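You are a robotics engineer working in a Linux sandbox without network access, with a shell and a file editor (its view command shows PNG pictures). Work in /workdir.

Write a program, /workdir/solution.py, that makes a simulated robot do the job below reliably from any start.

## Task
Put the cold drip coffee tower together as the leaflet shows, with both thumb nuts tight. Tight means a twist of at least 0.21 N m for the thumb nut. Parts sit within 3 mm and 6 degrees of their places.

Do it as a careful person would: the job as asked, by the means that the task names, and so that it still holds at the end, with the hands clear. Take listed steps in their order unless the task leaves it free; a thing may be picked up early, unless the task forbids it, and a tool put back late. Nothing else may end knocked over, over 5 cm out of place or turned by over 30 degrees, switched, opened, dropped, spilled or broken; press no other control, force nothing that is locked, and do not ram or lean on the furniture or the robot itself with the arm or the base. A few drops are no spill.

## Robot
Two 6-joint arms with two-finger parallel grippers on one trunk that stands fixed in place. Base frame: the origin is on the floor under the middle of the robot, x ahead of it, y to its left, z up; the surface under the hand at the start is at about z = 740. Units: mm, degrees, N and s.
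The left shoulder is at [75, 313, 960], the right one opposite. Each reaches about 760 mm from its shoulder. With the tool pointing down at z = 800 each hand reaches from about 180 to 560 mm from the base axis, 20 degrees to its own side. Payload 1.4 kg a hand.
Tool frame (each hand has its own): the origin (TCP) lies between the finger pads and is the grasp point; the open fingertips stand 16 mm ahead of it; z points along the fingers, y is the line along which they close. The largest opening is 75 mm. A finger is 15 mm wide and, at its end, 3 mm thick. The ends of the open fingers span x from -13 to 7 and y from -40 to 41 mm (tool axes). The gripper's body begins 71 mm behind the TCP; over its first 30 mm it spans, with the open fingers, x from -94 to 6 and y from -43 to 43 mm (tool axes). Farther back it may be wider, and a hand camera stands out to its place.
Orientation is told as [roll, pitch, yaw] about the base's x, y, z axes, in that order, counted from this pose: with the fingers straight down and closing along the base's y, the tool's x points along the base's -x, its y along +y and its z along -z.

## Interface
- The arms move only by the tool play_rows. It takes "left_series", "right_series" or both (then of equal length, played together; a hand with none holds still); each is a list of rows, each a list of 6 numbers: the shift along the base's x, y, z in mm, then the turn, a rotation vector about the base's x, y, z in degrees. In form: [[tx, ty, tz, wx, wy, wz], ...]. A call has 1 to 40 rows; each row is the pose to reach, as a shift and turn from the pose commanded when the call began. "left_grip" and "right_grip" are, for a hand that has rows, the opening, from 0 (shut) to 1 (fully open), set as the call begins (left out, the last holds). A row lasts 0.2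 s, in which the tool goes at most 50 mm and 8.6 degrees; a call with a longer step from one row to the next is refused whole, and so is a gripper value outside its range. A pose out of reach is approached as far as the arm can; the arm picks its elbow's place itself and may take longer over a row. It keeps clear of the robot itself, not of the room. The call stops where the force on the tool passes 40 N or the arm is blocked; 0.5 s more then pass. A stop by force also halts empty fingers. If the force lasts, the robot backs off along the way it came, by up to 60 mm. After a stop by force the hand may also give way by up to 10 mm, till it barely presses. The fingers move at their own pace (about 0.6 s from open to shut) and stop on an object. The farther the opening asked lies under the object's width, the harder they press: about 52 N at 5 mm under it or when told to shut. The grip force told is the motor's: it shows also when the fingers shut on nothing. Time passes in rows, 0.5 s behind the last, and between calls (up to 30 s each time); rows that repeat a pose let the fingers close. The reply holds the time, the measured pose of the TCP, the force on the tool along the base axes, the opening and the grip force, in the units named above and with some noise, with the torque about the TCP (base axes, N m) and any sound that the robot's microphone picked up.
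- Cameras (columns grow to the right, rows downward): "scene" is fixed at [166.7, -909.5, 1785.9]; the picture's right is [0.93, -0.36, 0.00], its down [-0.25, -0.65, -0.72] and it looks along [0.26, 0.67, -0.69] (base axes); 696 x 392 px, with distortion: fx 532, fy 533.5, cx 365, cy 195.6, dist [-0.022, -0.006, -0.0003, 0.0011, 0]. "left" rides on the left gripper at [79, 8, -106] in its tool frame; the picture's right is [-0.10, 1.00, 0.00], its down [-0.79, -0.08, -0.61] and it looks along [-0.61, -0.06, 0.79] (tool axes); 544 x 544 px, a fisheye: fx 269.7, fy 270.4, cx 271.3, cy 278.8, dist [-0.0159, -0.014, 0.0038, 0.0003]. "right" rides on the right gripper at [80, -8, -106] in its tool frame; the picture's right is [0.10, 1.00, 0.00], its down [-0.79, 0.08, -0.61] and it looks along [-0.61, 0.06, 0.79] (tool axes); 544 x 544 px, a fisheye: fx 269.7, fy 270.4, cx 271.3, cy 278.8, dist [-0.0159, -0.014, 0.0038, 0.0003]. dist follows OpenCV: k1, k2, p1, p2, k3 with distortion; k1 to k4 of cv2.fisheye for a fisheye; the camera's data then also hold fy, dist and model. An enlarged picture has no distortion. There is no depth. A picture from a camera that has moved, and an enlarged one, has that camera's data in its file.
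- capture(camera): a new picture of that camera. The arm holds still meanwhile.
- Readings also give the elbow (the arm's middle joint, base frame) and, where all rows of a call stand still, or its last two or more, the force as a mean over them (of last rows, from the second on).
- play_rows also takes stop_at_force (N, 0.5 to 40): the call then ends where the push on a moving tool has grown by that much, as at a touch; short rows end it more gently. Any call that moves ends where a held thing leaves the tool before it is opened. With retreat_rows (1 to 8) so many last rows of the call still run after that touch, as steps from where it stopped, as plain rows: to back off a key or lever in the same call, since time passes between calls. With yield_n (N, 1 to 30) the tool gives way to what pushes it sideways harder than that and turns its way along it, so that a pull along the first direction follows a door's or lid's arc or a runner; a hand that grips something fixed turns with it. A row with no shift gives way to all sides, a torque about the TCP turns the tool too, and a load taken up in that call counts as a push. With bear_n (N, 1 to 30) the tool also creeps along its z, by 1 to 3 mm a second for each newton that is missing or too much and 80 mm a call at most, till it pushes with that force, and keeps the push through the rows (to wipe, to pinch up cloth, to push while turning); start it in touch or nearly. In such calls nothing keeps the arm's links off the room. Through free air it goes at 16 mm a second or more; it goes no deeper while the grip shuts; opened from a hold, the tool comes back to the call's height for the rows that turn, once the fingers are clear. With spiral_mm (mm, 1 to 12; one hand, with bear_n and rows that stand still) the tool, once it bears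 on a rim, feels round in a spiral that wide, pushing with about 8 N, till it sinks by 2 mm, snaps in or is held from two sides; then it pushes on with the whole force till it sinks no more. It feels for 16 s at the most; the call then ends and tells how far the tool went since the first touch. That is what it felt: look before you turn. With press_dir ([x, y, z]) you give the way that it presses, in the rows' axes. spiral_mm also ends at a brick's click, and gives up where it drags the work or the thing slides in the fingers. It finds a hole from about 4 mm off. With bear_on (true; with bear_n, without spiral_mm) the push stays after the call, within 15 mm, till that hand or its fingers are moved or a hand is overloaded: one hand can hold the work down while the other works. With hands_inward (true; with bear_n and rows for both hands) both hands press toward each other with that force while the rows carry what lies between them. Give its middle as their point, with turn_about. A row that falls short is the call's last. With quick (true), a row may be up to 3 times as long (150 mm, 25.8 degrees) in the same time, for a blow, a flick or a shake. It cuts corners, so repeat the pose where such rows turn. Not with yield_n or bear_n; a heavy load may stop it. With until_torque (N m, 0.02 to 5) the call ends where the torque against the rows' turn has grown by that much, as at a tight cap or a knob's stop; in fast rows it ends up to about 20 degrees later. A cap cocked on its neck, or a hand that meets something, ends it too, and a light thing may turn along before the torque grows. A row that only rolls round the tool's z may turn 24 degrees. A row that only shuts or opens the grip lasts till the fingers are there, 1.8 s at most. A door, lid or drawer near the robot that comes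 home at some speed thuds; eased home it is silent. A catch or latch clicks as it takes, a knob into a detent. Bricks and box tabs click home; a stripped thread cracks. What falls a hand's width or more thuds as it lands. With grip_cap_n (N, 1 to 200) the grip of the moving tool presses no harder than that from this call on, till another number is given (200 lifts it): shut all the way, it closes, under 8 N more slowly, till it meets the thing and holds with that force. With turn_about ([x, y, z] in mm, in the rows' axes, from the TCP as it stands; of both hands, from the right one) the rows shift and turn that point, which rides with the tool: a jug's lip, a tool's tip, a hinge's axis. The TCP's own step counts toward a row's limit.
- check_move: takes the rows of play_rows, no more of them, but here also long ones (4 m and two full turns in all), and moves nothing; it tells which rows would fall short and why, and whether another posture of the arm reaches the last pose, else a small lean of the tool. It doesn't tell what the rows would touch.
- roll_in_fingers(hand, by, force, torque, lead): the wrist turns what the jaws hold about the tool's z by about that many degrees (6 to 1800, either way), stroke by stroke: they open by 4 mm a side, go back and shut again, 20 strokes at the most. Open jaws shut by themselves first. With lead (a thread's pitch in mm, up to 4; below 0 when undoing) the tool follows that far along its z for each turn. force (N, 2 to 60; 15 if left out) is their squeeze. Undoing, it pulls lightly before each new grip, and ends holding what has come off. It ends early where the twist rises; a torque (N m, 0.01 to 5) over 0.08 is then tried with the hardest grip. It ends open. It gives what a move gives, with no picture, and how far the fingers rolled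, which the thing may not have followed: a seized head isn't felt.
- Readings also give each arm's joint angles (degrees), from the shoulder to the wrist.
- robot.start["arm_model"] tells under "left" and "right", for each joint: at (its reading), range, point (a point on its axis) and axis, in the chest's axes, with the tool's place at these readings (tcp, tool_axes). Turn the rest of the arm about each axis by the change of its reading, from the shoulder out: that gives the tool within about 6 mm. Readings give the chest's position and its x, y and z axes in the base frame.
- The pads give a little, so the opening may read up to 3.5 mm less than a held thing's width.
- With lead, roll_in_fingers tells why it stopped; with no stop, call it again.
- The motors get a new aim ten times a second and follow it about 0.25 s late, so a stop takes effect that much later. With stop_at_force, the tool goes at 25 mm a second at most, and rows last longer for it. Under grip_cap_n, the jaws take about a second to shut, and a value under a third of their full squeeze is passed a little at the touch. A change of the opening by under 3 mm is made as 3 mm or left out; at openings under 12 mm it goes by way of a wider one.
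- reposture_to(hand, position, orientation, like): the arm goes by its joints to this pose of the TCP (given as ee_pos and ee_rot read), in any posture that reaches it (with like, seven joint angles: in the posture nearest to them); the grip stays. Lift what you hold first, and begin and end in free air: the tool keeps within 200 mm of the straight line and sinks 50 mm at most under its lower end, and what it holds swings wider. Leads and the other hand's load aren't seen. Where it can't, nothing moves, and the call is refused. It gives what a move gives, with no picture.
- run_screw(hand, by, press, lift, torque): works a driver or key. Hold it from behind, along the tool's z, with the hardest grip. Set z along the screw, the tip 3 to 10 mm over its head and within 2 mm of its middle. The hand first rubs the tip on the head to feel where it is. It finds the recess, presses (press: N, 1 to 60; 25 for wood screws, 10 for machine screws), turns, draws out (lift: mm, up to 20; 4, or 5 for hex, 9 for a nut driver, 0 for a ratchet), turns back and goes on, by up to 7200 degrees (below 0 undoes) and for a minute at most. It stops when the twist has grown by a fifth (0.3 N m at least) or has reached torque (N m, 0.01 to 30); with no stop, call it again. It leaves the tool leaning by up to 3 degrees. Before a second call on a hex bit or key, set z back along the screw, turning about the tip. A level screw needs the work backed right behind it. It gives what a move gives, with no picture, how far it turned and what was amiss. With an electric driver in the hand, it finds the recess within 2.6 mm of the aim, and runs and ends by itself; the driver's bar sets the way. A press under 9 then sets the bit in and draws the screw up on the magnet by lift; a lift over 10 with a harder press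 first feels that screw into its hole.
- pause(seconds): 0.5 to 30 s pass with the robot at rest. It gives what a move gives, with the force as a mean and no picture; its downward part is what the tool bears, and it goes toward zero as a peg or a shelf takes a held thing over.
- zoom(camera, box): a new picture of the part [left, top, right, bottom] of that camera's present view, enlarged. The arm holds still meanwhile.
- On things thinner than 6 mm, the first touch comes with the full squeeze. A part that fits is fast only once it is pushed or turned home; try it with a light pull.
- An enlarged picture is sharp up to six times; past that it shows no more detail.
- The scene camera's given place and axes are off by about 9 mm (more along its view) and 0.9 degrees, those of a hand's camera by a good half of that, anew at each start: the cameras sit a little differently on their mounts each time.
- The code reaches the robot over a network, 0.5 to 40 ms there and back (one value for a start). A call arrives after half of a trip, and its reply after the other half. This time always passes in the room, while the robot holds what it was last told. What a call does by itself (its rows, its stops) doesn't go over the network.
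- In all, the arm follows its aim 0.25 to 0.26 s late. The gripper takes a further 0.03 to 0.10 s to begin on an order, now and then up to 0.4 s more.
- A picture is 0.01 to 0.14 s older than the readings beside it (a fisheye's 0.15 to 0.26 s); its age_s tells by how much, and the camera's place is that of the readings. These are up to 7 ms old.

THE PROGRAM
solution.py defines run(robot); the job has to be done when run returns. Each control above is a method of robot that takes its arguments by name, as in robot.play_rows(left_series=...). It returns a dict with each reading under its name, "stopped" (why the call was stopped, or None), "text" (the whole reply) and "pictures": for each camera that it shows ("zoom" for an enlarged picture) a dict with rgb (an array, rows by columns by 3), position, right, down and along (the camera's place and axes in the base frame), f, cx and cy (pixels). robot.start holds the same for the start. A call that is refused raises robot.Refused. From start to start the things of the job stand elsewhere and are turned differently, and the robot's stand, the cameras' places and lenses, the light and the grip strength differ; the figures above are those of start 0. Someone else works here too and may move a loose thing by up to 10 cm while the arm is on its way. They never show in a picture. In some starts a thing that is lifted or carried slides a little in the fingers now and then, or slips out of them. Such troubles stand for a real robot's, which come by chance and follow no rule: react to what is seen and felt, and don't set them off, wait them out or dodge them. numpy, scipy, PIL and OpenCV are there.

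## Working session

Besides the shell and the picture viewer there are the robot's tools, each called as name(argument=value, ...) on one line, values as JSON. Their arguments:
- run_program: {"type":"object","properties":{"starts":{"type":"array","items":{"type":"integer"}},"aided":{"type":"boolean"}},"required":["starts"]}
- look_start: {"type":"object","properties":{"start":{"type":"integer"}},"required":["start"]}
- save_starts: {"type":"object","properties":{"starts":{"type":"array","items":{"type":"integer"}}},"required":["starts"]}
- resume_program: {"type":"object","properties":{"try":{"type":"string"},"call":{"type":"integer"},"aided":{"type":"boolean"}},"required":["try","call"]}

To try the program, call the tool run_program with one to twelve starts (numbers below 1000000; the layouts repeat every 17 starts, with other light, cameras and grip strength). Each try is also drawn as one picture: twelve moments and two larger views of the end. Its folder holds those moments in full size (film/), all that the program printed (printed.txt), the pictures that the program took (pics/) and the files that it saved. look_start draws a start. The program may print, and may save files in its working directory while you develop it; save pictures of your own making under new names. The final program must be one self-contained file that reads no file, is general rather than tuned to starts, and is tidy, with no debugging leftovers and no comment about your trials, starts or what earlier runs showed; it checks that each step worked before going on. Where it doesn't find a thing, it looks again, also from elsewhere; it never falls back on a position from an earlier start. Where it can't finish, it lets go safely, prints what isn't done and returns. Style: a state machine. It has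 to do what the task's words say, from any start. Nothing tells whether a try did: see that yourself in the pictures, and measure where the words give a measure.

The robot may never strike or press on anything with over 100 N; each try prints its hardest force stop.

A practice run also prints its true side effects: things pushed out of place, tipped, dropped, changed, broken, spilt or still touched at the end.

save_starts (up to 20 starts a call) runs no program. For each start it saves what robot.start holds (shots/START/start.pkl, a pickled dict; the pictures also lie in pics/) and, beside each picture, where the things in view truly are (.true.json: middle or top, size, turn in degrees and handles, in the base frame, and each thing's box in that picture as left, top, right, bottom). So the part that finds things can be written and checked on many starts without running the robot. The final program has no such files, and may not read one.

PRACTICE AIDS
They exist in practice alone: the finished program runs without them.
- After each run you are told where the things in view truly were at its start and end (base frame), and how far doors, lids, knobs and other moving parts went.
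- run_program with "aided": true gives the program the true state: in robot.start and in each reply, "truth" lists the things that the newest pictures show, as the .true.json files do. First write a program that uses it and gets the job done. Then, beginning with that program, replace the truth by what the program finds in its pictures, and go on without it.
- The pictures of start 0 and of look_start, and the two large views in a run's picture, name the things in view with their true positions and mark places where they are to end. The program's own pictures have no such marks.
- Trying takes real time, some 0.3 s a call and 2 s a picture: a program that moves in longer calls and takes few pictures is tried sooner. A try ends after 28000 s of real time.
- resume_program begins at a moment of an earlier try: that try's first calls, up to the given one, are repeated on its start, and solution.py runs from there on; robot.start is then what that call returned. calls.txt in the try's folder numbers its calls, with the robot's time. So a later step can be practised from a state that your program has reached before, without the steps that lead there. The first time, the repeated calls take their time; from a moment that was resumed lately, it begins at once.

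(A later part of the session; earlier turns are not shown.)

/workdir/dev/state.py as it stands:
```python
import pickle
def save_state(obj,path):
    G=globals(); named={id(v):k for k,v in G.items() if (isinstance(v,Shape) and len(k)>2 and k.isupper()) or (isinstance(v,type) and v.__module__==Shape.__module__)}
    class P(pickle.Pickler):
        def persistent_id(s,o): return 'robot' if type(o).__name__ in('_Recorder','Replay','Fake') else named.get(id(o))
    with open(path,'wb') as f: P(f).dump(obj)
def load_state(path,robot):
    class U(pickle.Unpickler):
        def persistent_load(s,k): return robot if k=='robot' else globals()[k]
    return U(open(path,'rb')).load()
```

```bash
cd /workdir && cat src/90_job.py; cat dev/x7.py; cat dev/mk.sh
```

```text
# ----------------------------------------------------------------------------------------------
# The job, as a state machine.
# ----------------------------------------------------------------------------------------------

# The leaflet's order. A part sits at (+-x, 0, z) on the last one of its support's shape, and has
# to be let down from `entry` over that place.
Step = namedtuple("Step", "shape support x z entry")
STEPS = [
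    Step(CARAFE, BASE, 0, PLATE, 7.4),
    *[Step(SLEEVE, BASE, ROD_X, PLATE, 204)] * 2,
    Step(SHELF, BASE, 0, 108, 118),
    Step(CUP, SHELF, 0, -10, SPIGOT),
    Step(SIEVE, CUP, 0, 26, 30),
    *[Step(SLEEVE, BASE, ROD_X, 120, 106)] * 2,
    Step(SHELF, BASE, 0, 206, 20),
    *[Step(NUT, BASE, ROD_X, 218, 8)] * 2,
    Step(TANK, SHELF, 0, -10, SPIGOT),
    Step(LID, TANK, 0, 77, 5),
]

# Where a hand looks from: x, y, z, course and pitch.
OVER_MIDDLE, BESIDE_TOWER = (345, 110, 1020, -15, 20), (290, 150, 1040, -35, 30)
OVER_TABLE = [OVER_MIDDLE, (480, 170, 1010, 20, 20), (470, 450, 1000, -20, 20), PARKING]
MOST_SETBACKS, MOST_MOVES, MOST_SEARCHES, MOST_PULLS, MOST_STROKES = 12, 12, 5, 7, 45


class State(Enum):
    SURVEY = auto()
    CHOOSE = auto()
    FIND_BASE = auto()
    SEARCH = auto()
    SLIDE_BASE = auto()
    DRAG = auto()
    TAKE = auto()
    SET_DOWN = auto()
    LINE_UP = auto()
    INSERT = auto()
    START_NUT = auto()
    RUN_NUT_DOWN = auto()
    TIGHTEN_NUT = auto()
    CHECK = auto()
    RESEAT = auto()
    RECOVER = auto()
    GIVE_UP = auto()
    FINISH = auto()
    END = auto()


class Job:
    """Each state is a method of the same name, which gives the next state."""

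    def __init__(self, robot):
        self.robot, self.arms = robot, [Arm(robot, "left"), Arm(robot, "right")]
        self.room = Room(self.arms)
        self.eyes, self.planner = Eyes(self.room), Planner(self.room)
        self.hands = Hands(self.room, self.eyes)
        self.mover, self.turner = BaseMover(self.room, self.hands), NutTurner(self.room, self.hands)
        self.state, self.trouble, self.tower = State.SURVEY, None, [self.room.base]
        self.pulls, self.leeway = 0, 1.0
        self.begin_step()

    def begin_step(self):
        self.thing = self.move = self.offset = self.place = None
        self.on_seat = self.in_doubt = self.resisted = self.tight = False
        self.setbacks = self.moves = self.searches = self.line_ups = self.insertions = self.strokes = 0
        self.watchers = []

    def run(self):
        while self.state is not State.END:
            log('--', self.state.name)
            checkpoint(self)
            try:
                self.state = getattr(self, self.state.name.lower())()
            except (Setback, self.robot.Refused, np.linalg.LinAlgError, ValueError) as trouble:
                log('SETBACK', repr(trouble), traceback.format_exc() if not isinstance(trouble, Setback) else '')
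                self.trouble, self.setbacks = trouble, self.setbacks + 1
                self.state = {State.GIVE_UP: State.FINISH, State.FINISH: State.END}.get(
                    self.state, State.RECOVER if self.setbacks <= MOST_SETBACKS else State.GIVE_UP)
        for step in STEPS[len(self.tower) - 1:]:
            print(f"Not done: {step.shape.name} ({self.trouble})")

    @property
    def step(self):
        return STEPS[len(self.tower) - 1]

    @property
    def support(self):
        return [thing for thing in self.tower if thing.shape is self.step.support][-1]

    @property
    def seat(self):
        return self.support.pose @ shift(self.offset)

    def goals(self):
        """The free places of this step."""
        step, goals = self.step, []
        for x in sorted({step.x, -step.x}):
            goal = Goal(self.support.pose @ shift(x, 0, step.z), step.entry + 22)
            if step.shape is NUT:
                nearest = min(self.arms, key=lambda arm: norm(arm.stand - goal.pose[:3, 3]))
                goal = goal._replace(arms=[nearest], grips=GRIPS[NUT][:3])
            if all(norm(thing.pose[:3, 3] - goal.pose[:3, 3]) > 20 for thing in self.tower
                   if thing.shape is step.shape):
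                goals.append(goal)
        return goals

    # Looking

    def survey(self):
        """Looks over the whole table. The base also tells how the arms' readings err."""
        eyes, views, first_time = self.eyes, [], self.room.base.pose is None
        for arm in self.arms if first_time else []:
            self.hands.go(arm, pose(facing(0, 20), arm.tool[:3, 3] * [1, 1, 0] + [10, 0, 1025]))
        for arm in self.arms:
            points = grid(spaced(290, 790, 20), spaced(60, 560, 20) * arm.side, [750, 800])
            sighted = not first_time
            for place in OVER_TABLE:
                if not arm.held and self.hands.visit(arm, stance(arm, *place)):
                    views.append(eyes.view_of_table(arm, points))
                    if first_time and place is OVER_MIDDLE:
                        eyes.sight_fingers(views[-1])
                    if not sighted or (first_time and place is PARKING):
                        sighted = eyes.search_base(views[-1])
        if eyes.base.lost:
            raise Setback("the base is not to be seen")
        eyes.search(views)
        return State.CHOOSE

    def find_base(self):
        hands = self.hands
        for arm in self.arms:
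            hands.back_off(arm, raised(hands.over_tower(arm, arm.tool), 20 * bool(arm.held)))
        for arm in sorted(self.arms, key=lambda arm: -arm.side * arm.tool[1, 3]):
            hands.park(arm)
        for arm in self.arms:
            for place in [BESIDE_TOWER, PARKING, *OVER_TABLE[:2]][:1 if arm.held else None]:
                if (hands.visit(arm, hands.over_tower(arm, stance(arm, *place)))
                        and self.eyes.search_base(View(arm))):
                    break
            hands.park(arm)
        if self.room.base.lost:
            raise Setback("the base is not to be seen")
        return State.CHOOSE

    def misses_something(self):
        """The boards matter only while the base may still have to be slid past them."""
        return (any(thing.lost for thing in self.room.things)
                or (len(self.room.boards) < BOARDS and len(self.tower) == 1))

    def search(self):
        """Looks for lost things: where they were last, then all over, then part by part."""
        self.searches += 1
        last_seen = [thing.middle for thing in self.room.things if thing.lost and thing.pose is not None]
        if self.searches in (1, 4) and last_seen:
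            regions = [(centre, 135 + 15 * self.searches) for centre in last_seen]
        elif self.searches == 2 and last_seen:
            return State.SURVEY
        else:
            regions = [(centre, 170) for centre in grid([600, 340], [-330, 0, 330], [TABLE])]
            regions.sort(key=lambda region: sum(norm(region[0] - centre) for centre in last_seen))
        for centre, radius in regions:
            centre = np.r_[centre[:2], TABLE + 20]
            views = self.hands.views_around(centre, radius - 30)
            if views:
                self.eyes.search(views, (centre, radius + 30))
            if not self.misses_something():
                self.searches = 0
                break
        return State.CHOOSE

    # Deciding

    def choose(self):
        room = self.room
        if len(self.tower) > len(STEPS):
            return State.FINISH
        if room.base.lost:
            return State.SURVEY if room.base.pose is None else State.FIND_BASE
        if any(arm.held for arm in self.arms):
            return self.choose_for_held()
        if self.on_seat:
            return State.CHECK
        if self.misses_something() and self.searches < MOST_SEARCHES:
            return State.SEARCH
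        leeway = self.leeway + (0 if len(self.tower) == 1 else 1.8)
        if (off_work_place(self.eyes.calibration.stations[-1]) > leeway and self.pulls < MOST_PULLS
                and all(thing.shape is not SHELF for thing in self.tower)):
            found = self.moves < 4 and self.planner.aside(self.mover.in_the_way(), self.mover.lane())
            return self.begin_move(*found) if found else State.SLIDE_BASE
        things = [thing for thing in room.loose(self.step.shape) if not thing.lost]
        found = self.next_move(things)
        if found:
            return self.begin_move(*found)
        if things and self.setbacks < 2:
            things[0].lost = True
            raise Setback(f"no grip on the {self.step.shape.name} is free")
        self.trouble = "it is out of reach" if things else "it is not to be found"
        return State.GIVE_UP

    def next_move(self, things):
        """A thing and a move that get this step further. The thing last handled comes first."""
        goals, planner = self.goals(), self.planner
        for some in ([thing for thing in things if thing is self.thing], things):
            for plan in (planner.straight_or_drag, planner.by_rests):
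                moves = [(thing, move) for thing in some for move in [plan(thing, goals)] if move]
                if moves:
                    return min(moves, key=lambda pair: pair[1].cost)
        return next(filter(None, map(planner.make_room, things)), None)

    def begin_move(self, thing, move):
        self.thing, self.move, self.moves = thing, move, self.moves + 1
        if self.moves > MOST_MOVES:
            self.trouble = "it does not get to its place"
            return State.GIVE_UP
        return State.DRAG if move.grip.opening == move.grip.width else State.TAKE

    def choose_for_held(self):
        """After a setback: another go at the thing's place, or else back to the table."""
        arm, planner = self.move.arm, self.planner
        move = None
        if self.move.goal.then is None and self.line_ups < 3:
            move = planner.carry_on(arm, self.goals())
        move = move or planner.put_away(arm)
        if move is None:
            self.trouble = "there is no place to set it down"
            return State.GIVE_UP
        self.move = move
        return State.LINE_UP if move.goal.then is None else State.SET_DOWN

    # Moving things

    def slide_base(self):
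        pull = self.mover.next_pull()
        if pull is None:
            self.leeway = off_work_place(self.eyes.calibration.stations[-1]) + 0.2
            return State.CHOOSE
        self.pulls, self.leeway = self.pulls + 1, self.leeway + 0.12
        self.mover.pull(*pull)
        return State.FIND_BASE

    def drag(self):
        log('drag', self.thing.middle, self.move.grip.name, self.move.goal.pose[:3, 3])
        self.thing.failed_grips = []
        self.hands.drag(self.thing, self.move)
        return State.CHOOSE

    def take(self):
        thing, move, self.line_ups = self.thing, self.move, 0
        log('move', thing.shape.name, move.cost, thing.middle, thing.tilt, 'to', move.goal.pose[:3, 3],
            angle_between(move.goal.pose[:3, 2], UP), move.goal.then is not None)
        depth = self.support.pose[2, 3] + self.step.z + self.step.entry - thing.pose[2, 3]
        aside = norm((thing.pose - move.goal.pose)[:2, 3])
        entered = (move.goal.then is None and 1 < depth < self.step.entry + 6
                   and aside < (9 if thing.shape in (SLEEVE, SHELF) else 3.5))
        lift = 42 if thing.in_tower is None else max(depth + 15, 20)
        thing.failed_grips.append((move.arm, move.grip.name))
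        self.hands.take(thing, move, 0 if entered else lift)
        thing.failed_grips.pop()
        self.on_seat = False
        if move.goal.then is not None:
            return State.SET_DOWN
        if entered:
            self.offset, self.place = apply(inverse(self.support.pose), move.goal.pose[:3, 3]), move.goal.pose
            return State.INSERT
        return State.LINE_UP

    def set_down(self):
        thing, move = self.thing, self.move
        self.hands.set_down(move.arm, move.put @ inverse(move.grip.pose))
        thing.pose, thing.failed_grips = move.goal.then, []
        thing.lost = not np.allclose(move.goal.then, move.goal.pose)
        return State.CHOOSE

    def line_up(self):
        thing, move, hands, arm = self.thing, self.move, self.hands, self.move.arm
        self.line_ups += 1
        self.offset = apply(inverse(self.support.pose), move.goal.pose[:3, 3]).round(1)
        tools = [move.put @ inverse(move.grip.pose) @ inverse(thing.in_hand)]
        if thing.shape is NUT:
            tools = some_of(self.turner.stroke_from(arm, tools[0], self.seat[:3, 3])[1:]) or tools
        ready, tools = raised(tools[0], move.goal.lift), tools + [raised(tools[0], move.goal.lift / 2)]
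        above = hands.over_tower(arm, ready)
        if above[2, 3] > ready[2, 3] + 15 and joint_room(arm.solve(above)) > 2:
            hands.go(arm, above, then=tools)
            self.eyes.view_of_tower(arm)
        hands.go(arm, ready, then=tools)
        self.watchers = hands.watch_work(arm, arm.tool @ thing.in_hand, [thing, self.room.base, self.support])
        self.place = hands.line_up(arm, self.watchers, self.support, self.offset, self.step.entry + 6)
        return State.START_NUT if thing.shape is NUT else State.INSERT

    def insert(self):
        arm, hands, entry = self.move.arm, self.hands, self.step.entry
        self.on_seat = True
        arrived = hands.lower(arm, self.place, entry, min(3 + 8 * self.insertions, 27))
        self.insertions += 1
        if not arrived and entry - hands.height_over(arm, self.place)[2] < 14:
            raise Setback(f"the {self.thing.shape.name} does not go in")
        hands.let_go(arm)
        return State.CHECK

    def start_nut(self):
        self.on_seat, self.resisted, self.tight = True, False, False
        if not self.turner.start(self.move.arm, self.place):
            raise Setback("the thumb nut has not caught the thread")
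        return State.CHECK

    def run_nut_down(self):
        arm, seat = self.move.arm, self.place[:3, 3]
        stroke = self.turner.stroke(arm, seat)
        if len(stroke) < 12:
            self.trouble = "the arm cannot turn it there"
            return State.GIVE_UP
        if norm(difference(stroke, arm.tool) * [1, 1, 0.5, 1, 1, 1]).min() > 12:
            self.hands.back_off(arm, raised(arm.tool, 25))
            self.hands.go(arm, raised(stroke[0], 25), NUT_OPENING, some_of(stroke))
            self.watchers = self.hands.watch_work(arm, self.seat, [self.thing, self.room.base])
        for _ in range(3):
            self.strokes += 1
            if self.strokes > MOST_STROKES:
                self.trouble = "it does not screw down"
                return State.GIVE_UP
            self.resisted = not self.turner.run_down(arm, seat)
            if self.resisted:
                break
        return State.CHECK

    def tighten_nut(self):
        self.tight = self.turner.tighten(self.move.arm, self.place[:3, 3])
        self.resisted = False
        return State.CHECK

    # Checking

    def check(self):
        """Looks whether the thing that was let go of is on its seat; if it seems not, looks again."""
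        thing, step, arm, hands = self.thing, self.step, self.move.arm, self.hands
        skip = [thing, self.room.base, self.support]
        self.room.put_on_tower(thing, thing.pose)
        if not self.watchers:
            hands.watch(arm, apply(self.seat, thing.shape.skin[::5]), skip)
            self.watchers = hands.watch_work(arm, self.seat, skip)
        views = self.eyes.views_of_tower(self.watchers)
        fit = self.eyes.measure_over(views, thing, self.seat, step.entry)
        off, tilt = apply(inverse(self.seat), fit.pose[:3, 3]), angle_between(fit.pose[:3, 2], UP)
        log('check', thing.shape.name, fit.quality, off, tilt)
        seen, play = fit.quality > PLAIN_FIT, 1.8 if thing.shape is SLEEVE else 1.0
        seated = thing.shape is NUT or max(off[2] / 2.3, tilt / 4, norm(off[:2]) / 4.5) < play
        self.in_doubt = not (seen and seated) and not self.in_doubt
        if self.in_doubt:
            self.watchers = []
            return State.CHECK
        if not seen:
            thing.lost, thing.in_tower, self.on_seat = True, None, False
            raise Setback(f"the {thing.shape.name} is not to be seen on the tower")
        self.room.put_on_tower(thing, fit.pose)
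        if not seated:
            return State.RESEAT
        if thing.shape is NUT and not self.tight:
            self.place = arm.tool @ inverse(views[0].tool) @ self.seat
            if self.resisted and off[2] > 2:
                self.turner.alarm = min(self.turner.alarm + 0.03, 0.22)
            return State.TIGHTEN_NUT if self.resisted and off[2] <= 2 else State.RUN_NUT_DOWN
        self.room.put_on_tower(thing, nearest_turn(thing.shape, self.seat, thing.pose))
        thing.fitted = True
        if thing.shape in (SLEEVE, SHELF):
            self.eyes.frame = self.eyes.frame.joined(thing.shape, self.offset)
        if thing.shape is NUT:
            arm.slide(raised(arm.tool, 25))
        self.tower.append(thing)
        self.begin_step()
        return State.CHOOSE

    # Trouble, and the end

    def reseat(self):
        """Plans a new grip on a thing that is on the tower but not on its seat."""
        move = self.planner.straight(self.thing, self.goals()) or self.planner.by_rests(self.thing, self.goals())
        if not move:
            raise Setback(f"the {self.thing.shape.name} is not seated")
        return self.begin_move(self.thing, move)

    def recover(self):
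        """Brings the hands into the clear, with whatever they still hold."""
        reply = self.robot.pause(seconds=0.5)
        self.watchers = []
        for arm in self.arms:
            arm.read(reply)
            if norm(arm.lag[:3]) > 25:
                arm.slide(arm.tool, 0.5, lag=pushing(0))
            if arm.held and not arm.has_hold:
                thing, arm.squeezing = arm.held, False
                self.hands.forget_held(arm)
                thing.lost = True
                self.on_seat |= (self.move.goal.then is None and self.offset is not None
                                 and norm((thing.pose - self.seat)[:2, 3]) < 25)
                arm.grip(thing.grip.opening, grip_cap_n=200)
                self.hands.back_off(arm, arm.tool @ shift(thing.grip.retreat))
            elif arm.held and self.on_seat:
                height = self.step.entry + 12 - self.hands.height_over(arm, self.place)[2]
                arm.grip(0 if arm.squeezing else None, grip_cap_n=200)
                self.hands.back_off(arm, raised(arm.tool, max(height, 0)))
                self.on_seat = False
            elif arm.squeezing and not arm.held:
                arm.grip(arm.opening + 22, grip_cap_n=200)
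                self.hands.back_off(arm, drawn_back(arm.tool, 28))
            arm.claims = []
        return State.CHOOSE

    def give_up(self):
        """Sets down what is held, or lets go of it where it is supported."""
        for arm in self.arms:
            if arm.held:
                move = None if self.on_seat else self.planner.put_away(arm)
                if move:
                    self.hands.set_down(arm, move.put @ inverse(move.grip.pose))
                else:
                    self.hands.let_go(arm)
        return State.FINISH

    def finish(self):
        for arm in sorted(self.arms, key=lambda arm: -arm.side * arm.tool[1, 3]):
            if arm.held or arm.squeezing:
                arm.held = None
                arm.grip(arm.opening + 22, grip_cap_n=200)
            self.hands.park(arm)
        return State.END


def run(robot):
    Job(robot).run()
RESUME=None
def run(robot):
    job=load_state(RESUME,robot) if RESUME else Job(robot)
    job.run()
#!/bin/bash
# dev build: all modules + given files + recording wrapper
cd /workdir; (for f in src/*.py "$@"; do cat $f; echo; echo; done; cat dev/state.py dev/wrap.py) > solution.py; python3 -c "import ast;ast.parse(open('solution.py').read())"
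```

```bash
cd /workdir && awk 'length>110 {print FILENAME": "FNR": "$0}' /tmp/f.py; grep -n "merit" src/60_eyes.py; grep -n "force" src/40_arm.py; cat src/40_arm.py
```

```text
/tmp/f.py: 898:     return (inside < 1).mean() > 0.3 or norm(apply(place, shape.middle) - apply(other_place, other.middle)) < 18
/tmp/f.py: 1989:                      spaced(-slide, slide, 1.7), [0], spaced(-swing, swing, max(90 / thing.shape.radius, swing / 12)), [0])
/tmp/f.py: 2378:                 and (apply(thing.pose, thing.shape.skin)[:, :2] @ hull[:, :2].T + hull[:, 2]).max(1).min() < 0]
/tmp/f.py: 2939:         move = self.planner.straight(self.thing, self.goals()) or self.planner.by_rests(self.thing, self.goals())
73:            for merit, place in search.find(shape, len(things), near):
77:                    log('found' if thing.lost else 'again', shape.name, merit, apply(place, shape.middle), angle_between(place[:3, 2], UP))
108:            ranked = sorted(fits, key=lambda fit: -finder.merit(BASE, fit))
136:                   key=lambda fit: finder.merit(BASE, fit), default=None)
137:        log('search base', view.arm.name, best and finder.merit(BASE, best))
138:        if best is None or finder.merit(BASE, best) < 0.85 * GOOD_FIT:
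205:        def merit(fit):
213:            starts = distinct(shape, [fit.pose for fit in sorted(fits, key=merit)[::-1]], 1, 3)
219:                    for start in starts + [expected] * (steps is not None)), key=merit)
104:        self.force, self.moment = (np.array(reply[self.name + key]) for key in ("_force", "_moment"))
# ----------------------------------------------------------------------------------------------
# The arms. Their joints are: yaw, shoulder, elbow, wrist pitch, wrist lean and roll.
# ----------------------------------------------------------------------------------------------

SHOULDER_OUT, UPPER_ARM, FOREARM, ELBOW_BEND, WRIST_LINK = 20.0, 264.0, 252.25, 13.755, 74.0
WRIST_TO_TOOL = np.array([44.0, 0.0, 166.33])
JOINT_LOW = np.array([-140, -80, ELBOW_BEND + 10, -86, -84, -114])
JOINT_HIGH = np.array([140, 112, 168, 87, 84, 114])
TOUCHING_LAG, MOST_LAG = 11.0, 60.0

# What may be wrong in an arm's readings, and by about how much.
OFFSET, PLAY, SAG, STAND, MOUNT = (slice(0, 6), slice(6, 12), slice(12, 15), slice(15, 18),
                                   slice(18, 24))
ERROR_SPREAD = np.array([1.2, 1.2, 1.5, 3, 1.5, 2] + [0.04] * 6 + [0.4] * 3 + [7, 7, 3]
                        + [4, 4, 4, 0.6, 0.6, 0.6])
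USUAL_ERRORS = np.array([0] * 6 + [-0.11, -0.03, -0.02, 0, -0.08, 0] + [0.45] * 3 + [0] * 9)


class Setback(Exception):
    """Something has not gone as planned, and the job has to take stock."""


def hinge(angle, axis):
    """Rotation matrices about the x, y or z axis (0, 1, 2)."""
    result = np.zeros(np.shape(angle) + (3, 3))
    i, j = (axis + 1) % 3, (axis + 2) % 3
    cos, sin = np.cos(np.radians(angle)), np.sin(np.radians(angle))
    result[..., axis, axis], result[..., i, i], result[..., j, j] = 1, cos, cos
    result[..., i, j], result[..., j, i] = -sin, sin
    return result


def links(joints, stand):
    """Shoulder, elbow, forearm's end and wrist, and the axes of the last link."""
    yaw, shoulder, elbow, pitch = np.moveaxis(joints[..., :4], -1, 0)
    plane = hinge(yaw, 2)
    points = [stand + SHOULDER_OUT * plane[..., 0]]
    for length, angle in ((UPPER_ARM, shoulder), (FOREARM, shoulder + elbow - ELBOW_BEND),
                          (WRIST_LINK, shoulder + elbow + pitch)):
        axes = plane @ hinge(angle, 1)
        points.append(points[-1] + length * axes[..., 2])
    return points, axes


def tool_pose(joints, stand):
    points, axes = links(joints, stand)
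    axes = axes @ hinge(joints[..., 4], 0) @ hinge(joints[..., 5], 2)
    return pose(axes, points[-1] + axes @ WRIST_TO_TOOL)


def joints_for(tool, stand):
    """The joints that give a pose. Out of reach, the elbow is straight and past its limit."""
    wrist = apply(tool, -WRIST_TO_TOOL) - stand
    yaw = heading(wrist)
    axes = hinge(-yaw, 2) @ tool[..., :3, :3]
    slope = np.arctan2(axes[..., 0, 2], axes[..., 2, 2]) % (2 * np.pi)
    out = np.hypot(wrist[..., 0], wrist[..., 1]) - SHOULDER_OUT - WRIST_LINK * np.sin(slope)
    up = wrist[..., 2] - WRIST_LINK * np.cos(slope)
    cos = np.clip((out ** 2 + up ** 2 - UPPER_ARM ** 2 - FOREARM ** 2) / (2 * UPPER_ARM * FOREARM),
                  -1, 1)
    bend = np.arccos(cos)
    shoulder = np.arctan2(out, up) - np.arctan2(FOREARM * np.sin(bend), UPPER_ARM + FOREARM * cos)
    bend = bend + np.radians(ELBOW_BEND)
    lean = -np.arcsin(np.clip(axes[..., 1, 2], -1, 1))
    roll = np.arctan2(axes[..., 1, 0], axes[..., 1, 1])
    return np.degrees(np.stack([np.radians(yaw), shoulder, bend, slope - shoulder - bend, lean,
                                roll], -1))


def joint_room(joints):
    return np.minimum(joints - JOINT_LOW, JOINT_HIGH - joints).min(-1)


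def facing(course, pitch, lean=0.0):
    """The hand's axes: from fingers down, pitched forward, leant aside and turned to a course."""
    return hinge(course, 2) @ hinge(-pitch, 1) @ hinge(lean, 0) @ np.diag([-1.0, 1.0, -1.0])


class Arm:
    """One arm. Poses are where the tool truly is; the readings are corrected by self.errors."""

    def __init__(self, robot, name):
        self.robot, self.name, self.side = robot, name, 1 if name == "left" else -1
        self.stand = np.array([60.0, 300.0 * self.side, 960.0])
        self.errors = USUAL_ERRORS.copy()
        self.joints, self.slack = None, np.zeros(6)
        self.held, self.twin, self.squeezing = None, None, False
        self.claims = []  # poses that the hand is about to pass, for the other arm to keep clear of
        self.read(robot.start)
        self.aim = self.reading
        self.mount = inverse(self.reading) @ Picture(robot.start["pictures"][name]).told

    def note(self, reading):
        """Keeps a reading of the tool's pose, and which way each joint took up its play last."""
        joints = joints_for(reading, self.stand)
        if self.joints is not None:
            self.slack = np.clip(self.slack + (joints - self.joints) / 0.15, -1, 1)
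        self.reading, self.joints = reading, joints

    def read(self, reply):
        roll, pitch, yaw = reply[self.name + "_ee_rot"]
        self.note(pose(facing(yaw, -pitch, roll), reply[self.name + "_ee_pos"]))
        self.opening = reply[self.name + "_opening"]
        self.force, self.moment = (np.array(reply[self.name + key]) for key in ("_force", "_moment"))
        self.stopped = reply.get("stopped") or f"{self.name} hand out of reach" in reply["text"]
        return reply

    def joint_errors(self, joints, slack, errors):
        points, _ = links(joints, np.zeros(3))
        levers = np.stack([norm((points[3] - p)[..., :2]) for p in points[:3]], -1)
        sag = errors[..., SAG] * (levers / [300, 250, 74] - 1)
        return errors[..., OFFSET] + errors[..., PLAY] * slack + sag @ np.eye(6)[1:4]

    def true_pose(self, joints, slack=0.0, errors=None):
        errors = self.errors if errors is None else errors
        return tool_pose(joints + self.joint_errors(joints, slack, errors),
                         self.stand + errors[..., STAND])

    def true_mount(self, errors=None):
        return nudged(self.mount, (self.errors if errors is None else errors)[..., MOUNT])

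    def solve(self, tool, slack=0.0):
        """The joint readings at which the tool truly has this pose."""
        joints = joints_for(tool, self.stand + self.errors[STAND])
        return joints - self.joint_errors(joints, slack, self.errors)

    @property
    def tool(self):
        return self.true_pose(self.joints, self.slack)

    @property
    def lag(self):
        """How far the command lies beyond the tool: the soft joints' answer to a load or a touch."""
        return difference(self.aim, self.reading)

    @property
    def has_hold(self):
        return -7 < self.opening - self.held.grip.width < 6

    def rows_to(self, aims):
        """The rows for these poses. Their turns go on smoothly past half a turn."""
        rows = difference(aims, self.aim)
        for before, row in zip(rows[:, 3:], rows[1:, 3:]):
            if norm(row - before) > 200:
                row -= 360 * unit(row)
        return rows.round(3)

    def play(self, aims, opening=None, **options):
        """Commands these poses, one a row. Tells whether the call ran to its end.

        A stop is a setback unless the options ask for one.
        """
        if opening is not None:
            options[self.name + "_grip"] = float(np.clip(opening / FULL_OPENING, 0, 1))
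            self.squeezing = opening == 0
        for done in range(0, len(aims), 40):
            rows = self.rows_to(aims[done:done + 40])
            self.read(self.robot.play_rows(**{self.name + "_series": rows.tolist()}, **options))
            self.aim = self.reading if self.stopped else nudged(self.aim, rows[-1])
            if self.held and not self.has_hold:
                raise Setback(f"the {self.held.shape.name} has slipped out of the fingers")
            if self.stopped and "until_torque" in options:
                return False
            if self.stopped:
                raise Setback(f"the {self.name} hand was stopped")
            if norm(self.lag[:3]) > MOST_LAG:
                raise Setback(f"the {self.name} hand is held back")
        return True

    def may_play(self, aims):
        rows = self.rows_to(aims[::len(aims) // 40 + 1]).tolist()
        return "fall short" not in self.robot.check_move(**{self.name + "_series": rows})["text"]

    def follow(self, path, pace=1.0, lag=None, **options):
        return self.play(self.aims_along(path, pace, lag), **options)

    def aims_along(self, path, pace=1.0, lag=None):
        """The rows for a dense run of joint readings, keeping the lag or changing it to lag."""
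        path = np.vstack([self.joints, path])
        poses = tool_pose(path, self.stand)
        lags = np.hstack([np.tile(self.lag[:3], (len(path), 1)),
                          poses[:, :3, :3] @ (self.lag[3:] @ self.reading[:3, :3])])
        if lag is not None:
            lags += np.linspace(0, 1, len(path))[:, None] * (lag - lags)
        poses = nudged(poses, lags)
        steps = difference(poses[1:], poses[:-1])
        cost = np.max([norm(steps[:, :3]) / 42, norm(steps[:, 3:]) / 7.5,
                       np.abs(np.diff(path, axis=0)).max(1) / 9], 0)
        done = np.r_[0, np.cumsum(cost + 1e-6)] / pace
        count = int(done[-1] + 3) if done[-1] > 0.5 else 1
        speed = np.minimum(np.minimum(np.arange(count) + 1, count - np.arange(count)), 3)
        times = np.r_[np.cumsum(speed), speed.sum()] * done[-1] / speed.sum()
        at = np.interp(times, done, np.arange(len(path)))
        before = np.minimum(at.astype(int), len(path) - 2)
        return nudged(poses[before], steps[before] * (at - before)[:, None])

    def line(self, goal, start=None):
        """The joint readings along a straight way."""
        start = self.tool if start is None else start
        step = difference(goal, start)
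        count = int(max(norm(step[:3]) / 8, norm(step[3:]) / 3)) + 1
        poses = blend(start, goal, np.arange(1, count + 1) / count)
        moved = self.solve(poses) - self.solve(start)
        return self.solve(poses, np.clip(self.slack + moved / 0.15, -1, 1))

    def slide(self, goal, pace=0.5, **options):
        return self.follow(self.line(goal), pace, **options)

    def settle(self, goal, tolerance, tries=4):
        """Goes to a pose and makes up for what the soft joints leave of the way; height counts less.

        Where it meets something, it stays without pressing. The lag is counted anew from there.
        """
        free = self.lag
        for tried in range(tries):
            if norm(difference(goal, self.tool) * [1, 1, 0.3, 1, 1, 1]) < tolerance * max(tried / 2.5, 1):
                break
            self.slide(goal, 0.35)
            if norm((self.lag - free)[:3]) > TOUCHING_LAG:
                log('touching', self.lag - free, difference(goal, self.tool))
                self.slide(raised(self.tool, 1), 0.35, lag=free)
                break
        self.aim = self.reading

    def grip(self, opening, **options):
        self.play(np.array([self.aim] * 2), opening, **options)


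class Calibration:
    """Learns the arms' errors from sightings of the tower's base and of the own fingers."""

    def __init__(self, arms):
        self.arms, self.sightings, self.stations, self.ties = arms, [], [], []

    def new_station(self, base, tie):
        """The base may have come to stand somewhere else, about tie mm from its last station."""
        station = np.r_[base[:2, 3], heading(base[:3, 0])]
        if self.stations:
            station[2] = self.stations[-1][2] + wrapped(station[2] - self.stations[-1][2])
        self.stations.append(station)
        self.ties.append(tie * np.array([1, 1, 0.6]))

    def base(self):
        return self.on_table(self.stations[-1])

    @staticmethod
    def on_table(station):
        return pose(hinge(station[..., 2], 2), station * [1, 1, 0] + UP * TABLE)

    def add(self, view, shape, fit):
        floor = ([0.4, 0.4, 0.6], 0.15) if shape is BASE else ([0.15, 0.15, 0.7], [3, 3, 1])
        axes = np.kron(np.eye(2), view.camera[:3, :3])
        noise = axes.T @ scatter(fit, within(*floor, view.camera[:3, :3])) @ axes
        self.sightings.append((view.arm, view.joints, view.slack, shape.middle,
                               len(self.stations) - 1 if shape is BASE else None,
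                               view.to_camera @ fit.pose, np.linalg.inv(np.linalg.cholesky(noise))))
        self.solve()
        view.locate()

    def solve(self):
        size, count = len(ERROR_SPREAD), len(self.stations)
        state = np.concatenate([arm.errors for arm in self.arms] + self.stations)
        usual = np.concatenate([USUAL_ERRORS] * 2 + self.stations[:1] + [np.zeros(3)] * (count - 1))
        spread = np.concatenate([ERROR_SPREAD] * 2 + self.ties)
        changes = np.eye(len(state))
        changes[2 * size:, 2 * size:] -= np.eye(3 * count, k=-3)
        for round_ in range(5 if len(self.sightings) < 10 else 3):
            miss = (changes @ state - usual) / spread
            weight = np.where(np.arange(len(state)) < 2 * size, 1, 1 / (1 + miss ** 2 / 4))
            effect = changes.T / spread
            firmness, pull = weight * effect @ effect.T, -(weight * effect) @ miss
            for arm, joints, slack, middle, station, seen, whiten in self.sightings:
                own = np.r_[self.arms.index(arm) * size + np.arange(size),
                            [] if station is None else 2 * size + 3 * station + np.arange(3)].astype(int)
                trials = state[own] + 0.01 * np.eye(len(own) + 1, len(own), -1)
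                expected = inverse(arm.true_mount(trials))
                if station is not None:
                    expected = (expected @ inverse(arm.true_pose(joints, slack, trials))
                                @ self.on_table(trials[:, size:]))
                miss = difference(expected, seen, middle) @ whiten.T
                effect = (miss[1:] - miss[0]) / 0.01
                weight = 1 / (1 + miss[0] @ miss[0] / 25) if round_ else 1.0
                firmness[np.ix_(own, own)] += weight * effect @ effect.T
                pull[own] -= weight * effect @ miss[0]
            state = state + np.linalg.solve(firmness, pull)
        for i, arm in enumerate(self.arms):
            arm.errors = state[i * size:][:size]
        self.stations = list(state[2 * size:].reshape(-1, 3))
```

```bash
cd /workdir && sed -n 60,90p src/60_eyes.py; grep -n "def find" -A32 src/35_finder.py | sed -n 1,60p; sed -n 198,222p src/60_eyes.py; grep -n "hull\[:, 2\]" -B6 -A2 src/75_base.py; grep -n "(inside < 1)" -B6 src/35_finder.py; cat dev/wrap.py dev/state.py
```

```text
        shapes = [shape for shape in dict.fromkeys(PARTS) if any(thing.lost for thing in room.loose(shape))]
        twins = [thing for thing in room.lying_about() if thing.shape in shapes
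                 and (near is None or norm(thing.middle - near[0]) < near[1] + 120)]
        known = [(thing.shape, thing.pose) for thing in room.standing(twins) if thing.shape is not PEG]
        for view in views:
            view.locate()
        if len(room.boards) < BOARDS:
            search = Search(views, room.floor, known + [(BOARD, board) for board in room.boards])
            room.boards += [place for _, place in search.find(BOARD, BOARDS - len(room.boards))]
            log('boards', *[np.r_[b[:2, 3], heading(b[:3, 0])] for b in room.boards])
        search = Search(views, room.surface, known)
        for shape in shapes:
            things = [thing for thing in room.loose(shape) if thing.lost or thing in twins]
            for merit, place in search.find(shape, len(things), near):
                thing = self.owner(things, apply(place, shape.middle))
                if thing:
                    things.remove(thing)
                    log('found' if thing.lost else 'again', shape.name, merit, apply(place, shape.middle), angle_between(place[:3, 2], UP))
                    self.note_find(thing, place)

    @staticmethod
    def owner(things, middle):
        """Which of these like things a find is: one that is known to be about there, else a lost one."""
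        def distance(thing):
            return 1e4 if thing.pose is None else norm(thing.middle - middle)

        return min((thing for thing in things if thing.lost or distance(thing) < 35),
                   key=distance, default=None)

    def note_find(self, thing, place):
        shape = thing.shape
212:    def find(self, shape, count=1, near=None):
213-        """Up to count finds of the shape, as merits and poses, the best first."""
214-        for finder in self.finders:
215-            finder.view.in_front = finder.known
216-        ranked = sorted((pair for finder in self.finders for pair in finder.candidates(shape, near)),
217-                        key=first, reverse=True)
218-        places = distinct(shape, [place for _, place in ranked], 5, 8 + 6 * count)
219-        found, open_ = [], [self.judged(shape, place) for place in places]
220-        while len(found) < count:
221-            open_ = [(merit, place) for merit, place in open_ if merit > LEAST_MERIT.get(shape, 0.45)
222-                     and not any(overlap(shape, place, *other) for other in self.finders[0].known)]
223-            if not open_:
224-                break
225-            found.append(max(open_, key=first))
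226-            best = found[-1][1]
227-            for finder in self.finders:
228-                finder.explain(shape, best)
229-            open_ = [min((merit, place), self.judged(shape, place), key=first)
230-                     if len(found) < count and 18 < norm(difference(place, best, shape.middle)[:3]) < 50
231-                     else (merit, place) for merit, place in open_]
232-        return found
233-
234-
235-def oddness(shape, place):
236-    """A little for a thing that is upside down, and more for a sleeve that neither stands nor lies."""
237-    if shape is SLEEVE:
238-        return 0.3 * abs(place[2, 2]) * norm(place[:2, 2])
239-    return 0 if shape is SHELF else 0.05 * max(-place[2, 2], 0)
240-
241-
242-def overlap(shape, place, other, other_place):
243-    """Whether two things would fill the same room."""
244-    inside = other.distance(apply(inverse(other_place) @ place, shape.skin))
        return [view for view, _ in sights]

    def refit(self, view, thing, expected, known, steps=None, about=None):
        """Fits a thing near where it is expected, starting also from the best of these steps."""
        shape = self.frame if thing is self.base else thing.shape
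        view.in_front, starts = self.others(thing), [expected]

        def merit(fit):
            off = difference(nearest_turn(shape, fit.pose, expected), expected, shape.middle)
            return fit.quality - 0.03 * np.log1p(off @ known @ off)

        if steps is not None:
            places, support = view.match(shape, expected, steps, 1.0, about)
            starts += distinct(shape, places[np.argsort(-support)[:80]], 3.5, 5)
            fits = [view.fit(shape, start, (4, 2.5, 1.5), expected, known) for start in starts]
            starts = distinct(shape, [fit.pose for fit in sorted(fits, key=merit)[::-1]], 1, 3)
        if thing is self.base:
            self.enlarge_base(view, starts[0])
        else:
            view.enlarge(apply(starts[0], shape.skin), 8)
        return max((view.fit(shape, start, (2.5, 1.5, 1, 0.7), expected, known)
                    for start in starts + [expected] * (steps is not None)), key=merit)

    def refit_near(self, view, thing, doubt, lean):
        """Fits a thing that is within about doubt mm and lean degrees of its last known pose."""
43-
44-    def in_the_way(self):
45-        """The loose things on the bare table in the base's lane."""
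46-        room, hull = self.room, ConvexHull(self.lane()[:, :2]).equations
47-        return [thing for thing in room.lying_about()
48-                if room.floor(thing.middle[None], -10)[0] == TABLE
49:                and (apply(thing.pose, thing.shape.skin)[:, :2] @ hull[:, :2].T + hull[:, 2]).max(1).min() < 0]
50-
51-    def plans(self):
239-    return 0 if shape is SHELF else 0.05 * max(-place[2, 2], 0)
240-
241-
242-def overlap(shape, place, other, other_place):
243-    """Whether two things would fill the same room."""
244-    inside = other.distance(apply(inverse(other_place) @ place, shape.skin))
245:    return (inside < 1).mean() > 0.3 or norm(apply(place, shape.middle) - apply(other_place, other.middle)) < 18


# ---- development wrapper: records the replies and a log
import pickle, time, traceback
np.set_printoptions(precision=1, suppress=True, linewidth=200)
_resume=globals().get('RESUME'); _first=int(_resume.split('_')[-1][:-4]) if _resume else 0
if _resume: open('from.txt','w').write(_resume)
_calls=[]; _log=open('log.txt','w'); _now=[0.]
def _f(x): return round(float(x),2) if isinstance(x,(float,np.floating)) else [_f(y) for y in x] if isinstance(x,(list,tuple)) else int(x) if isinstance(x,np.integer) else x
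def log(*a):
    print(f'[{_first+len(_calls)} {_now[0]:.0f}s]',*map(_f,a),file=_log,flush=True)
def checkpoint(obj):
    if obj.state.name in ('CHOOSE','RECOVER','TAKE','LINE_UP','CHECK','TIGHTEN_NUT','SEARCH'): save_state(obj,f'state_{_first+len(_calls)}.pkl')
def _slim(r):
    r=dict(r)
    if 'pictures' in r: r['pictures']={k:{a:b for a,b in p.items() if a!='rgb'} for k,p in r['pictures'].items()}
    return r
class _Recorder:
    def __init__(s,r): s._r=r; s.start=r.start; s.Refused=r.Refused
    def __getattr__(s,name):
        def call(**kw):
            try: r=getattr(s._r,name)(**kw)
            except s._r.Refused as e:
                _calls.append((name,kw,'refused: '+str(e))); log('REFUSED',name,e); raise
            _calls.append((name,kw,_slim(r))); _now[0]=r.get('t',_now[0])
            if r.get('stopped'): log('stopped',name,r['stopped'])
            return r
        return call
_run=run
def run(robot):
    try: _run(_Recorder(robot))
    except Exception:
        log(traceback.format_exc()); print(traceback.format_exc().splitlines()[-1])
    finally: pickle.dump((_slim(robot.start),_calls),open('calls.pkl','wb'))
import pickle
def save_state(obj,path):
    G=globals(); named={id(v):k for k,v in G.items() if (isinstance(v,Shape) and len(k)>2 and k.isupper()) or (isinstance(v,type) and v.__module__==Shape.__module__)}
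    class P(pickle.Pickler):
        def persistent_id(s,o): return 'robot' if type(o).__name__ in('_Recorder','Replay','Fake') else named.get(id(o))
    with open(path,'wb') as f: P(f).dump(obj)
def load_state(path,robot):
    class U(pickle.Unpickler):
        def persistent_load(s,k): return robot if k=='robot' else globals()[k]
    return U(open(path,'rb')).load()
```

```bash
cd /workdir && grep -n "spaced(-swing" -B5 -A3 src/60_eyes.py; cat dev/ed.py
```

```text
243-    def fit_held(self, view, holder, slide, swing):
244-        """Fits what the hand of the view `holder` holds, which may have slid and swung so far."""
245-        thing, axes = holder.arm.held, holder.tool[:3, :3]
246-        aside = 0.4 if view is holder and thing.shape.round else 2.0
247-        steps = grid(spaced(-slide, slide, 1.7), [0] if aside < 1 else [-1.7, 0, 1.7],
248:                     spaced(-slide, slide, 1.7), [0], spaced(-swing, swing, max(90 / thing.shape.radius, swing / 12)), [0])
249-        known = within([slide / 2 + 1, aside, slide / 2 + 1], [aside, swing / 2 + 1, aside], axes)
250-        return self.refit(view, thing, holder.tool @ centred(thing), known,
251-                          steps @ np.kron(np.eye(2), axes.T), inverse(thing.in_hand)[:3, 3])
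def sub(f,a,b):
    import glob
    f=glob.glob(f'/workdir/src/{f}*')[0] if not f.endswith('.py') else '/workdir/'+f
    s=open(f).read(); assert s.count(a)==1,(f,a,s.count(a)); open(f,'w').write(s.replace(a,b))
def between(f,a,z,b):
    """replaces from a up to (not including) z"""
    import glob
    f=glob.glob(f'/workdir/src/{f}*')[0]; s=open(f).read(); assert s.count(a)==1,(f,a,s.count(a))
    i=s.index(a); j=s.index(z,i+1) if z else len(s); open(f,'w').write(s[:i]+b+s[j:])
```

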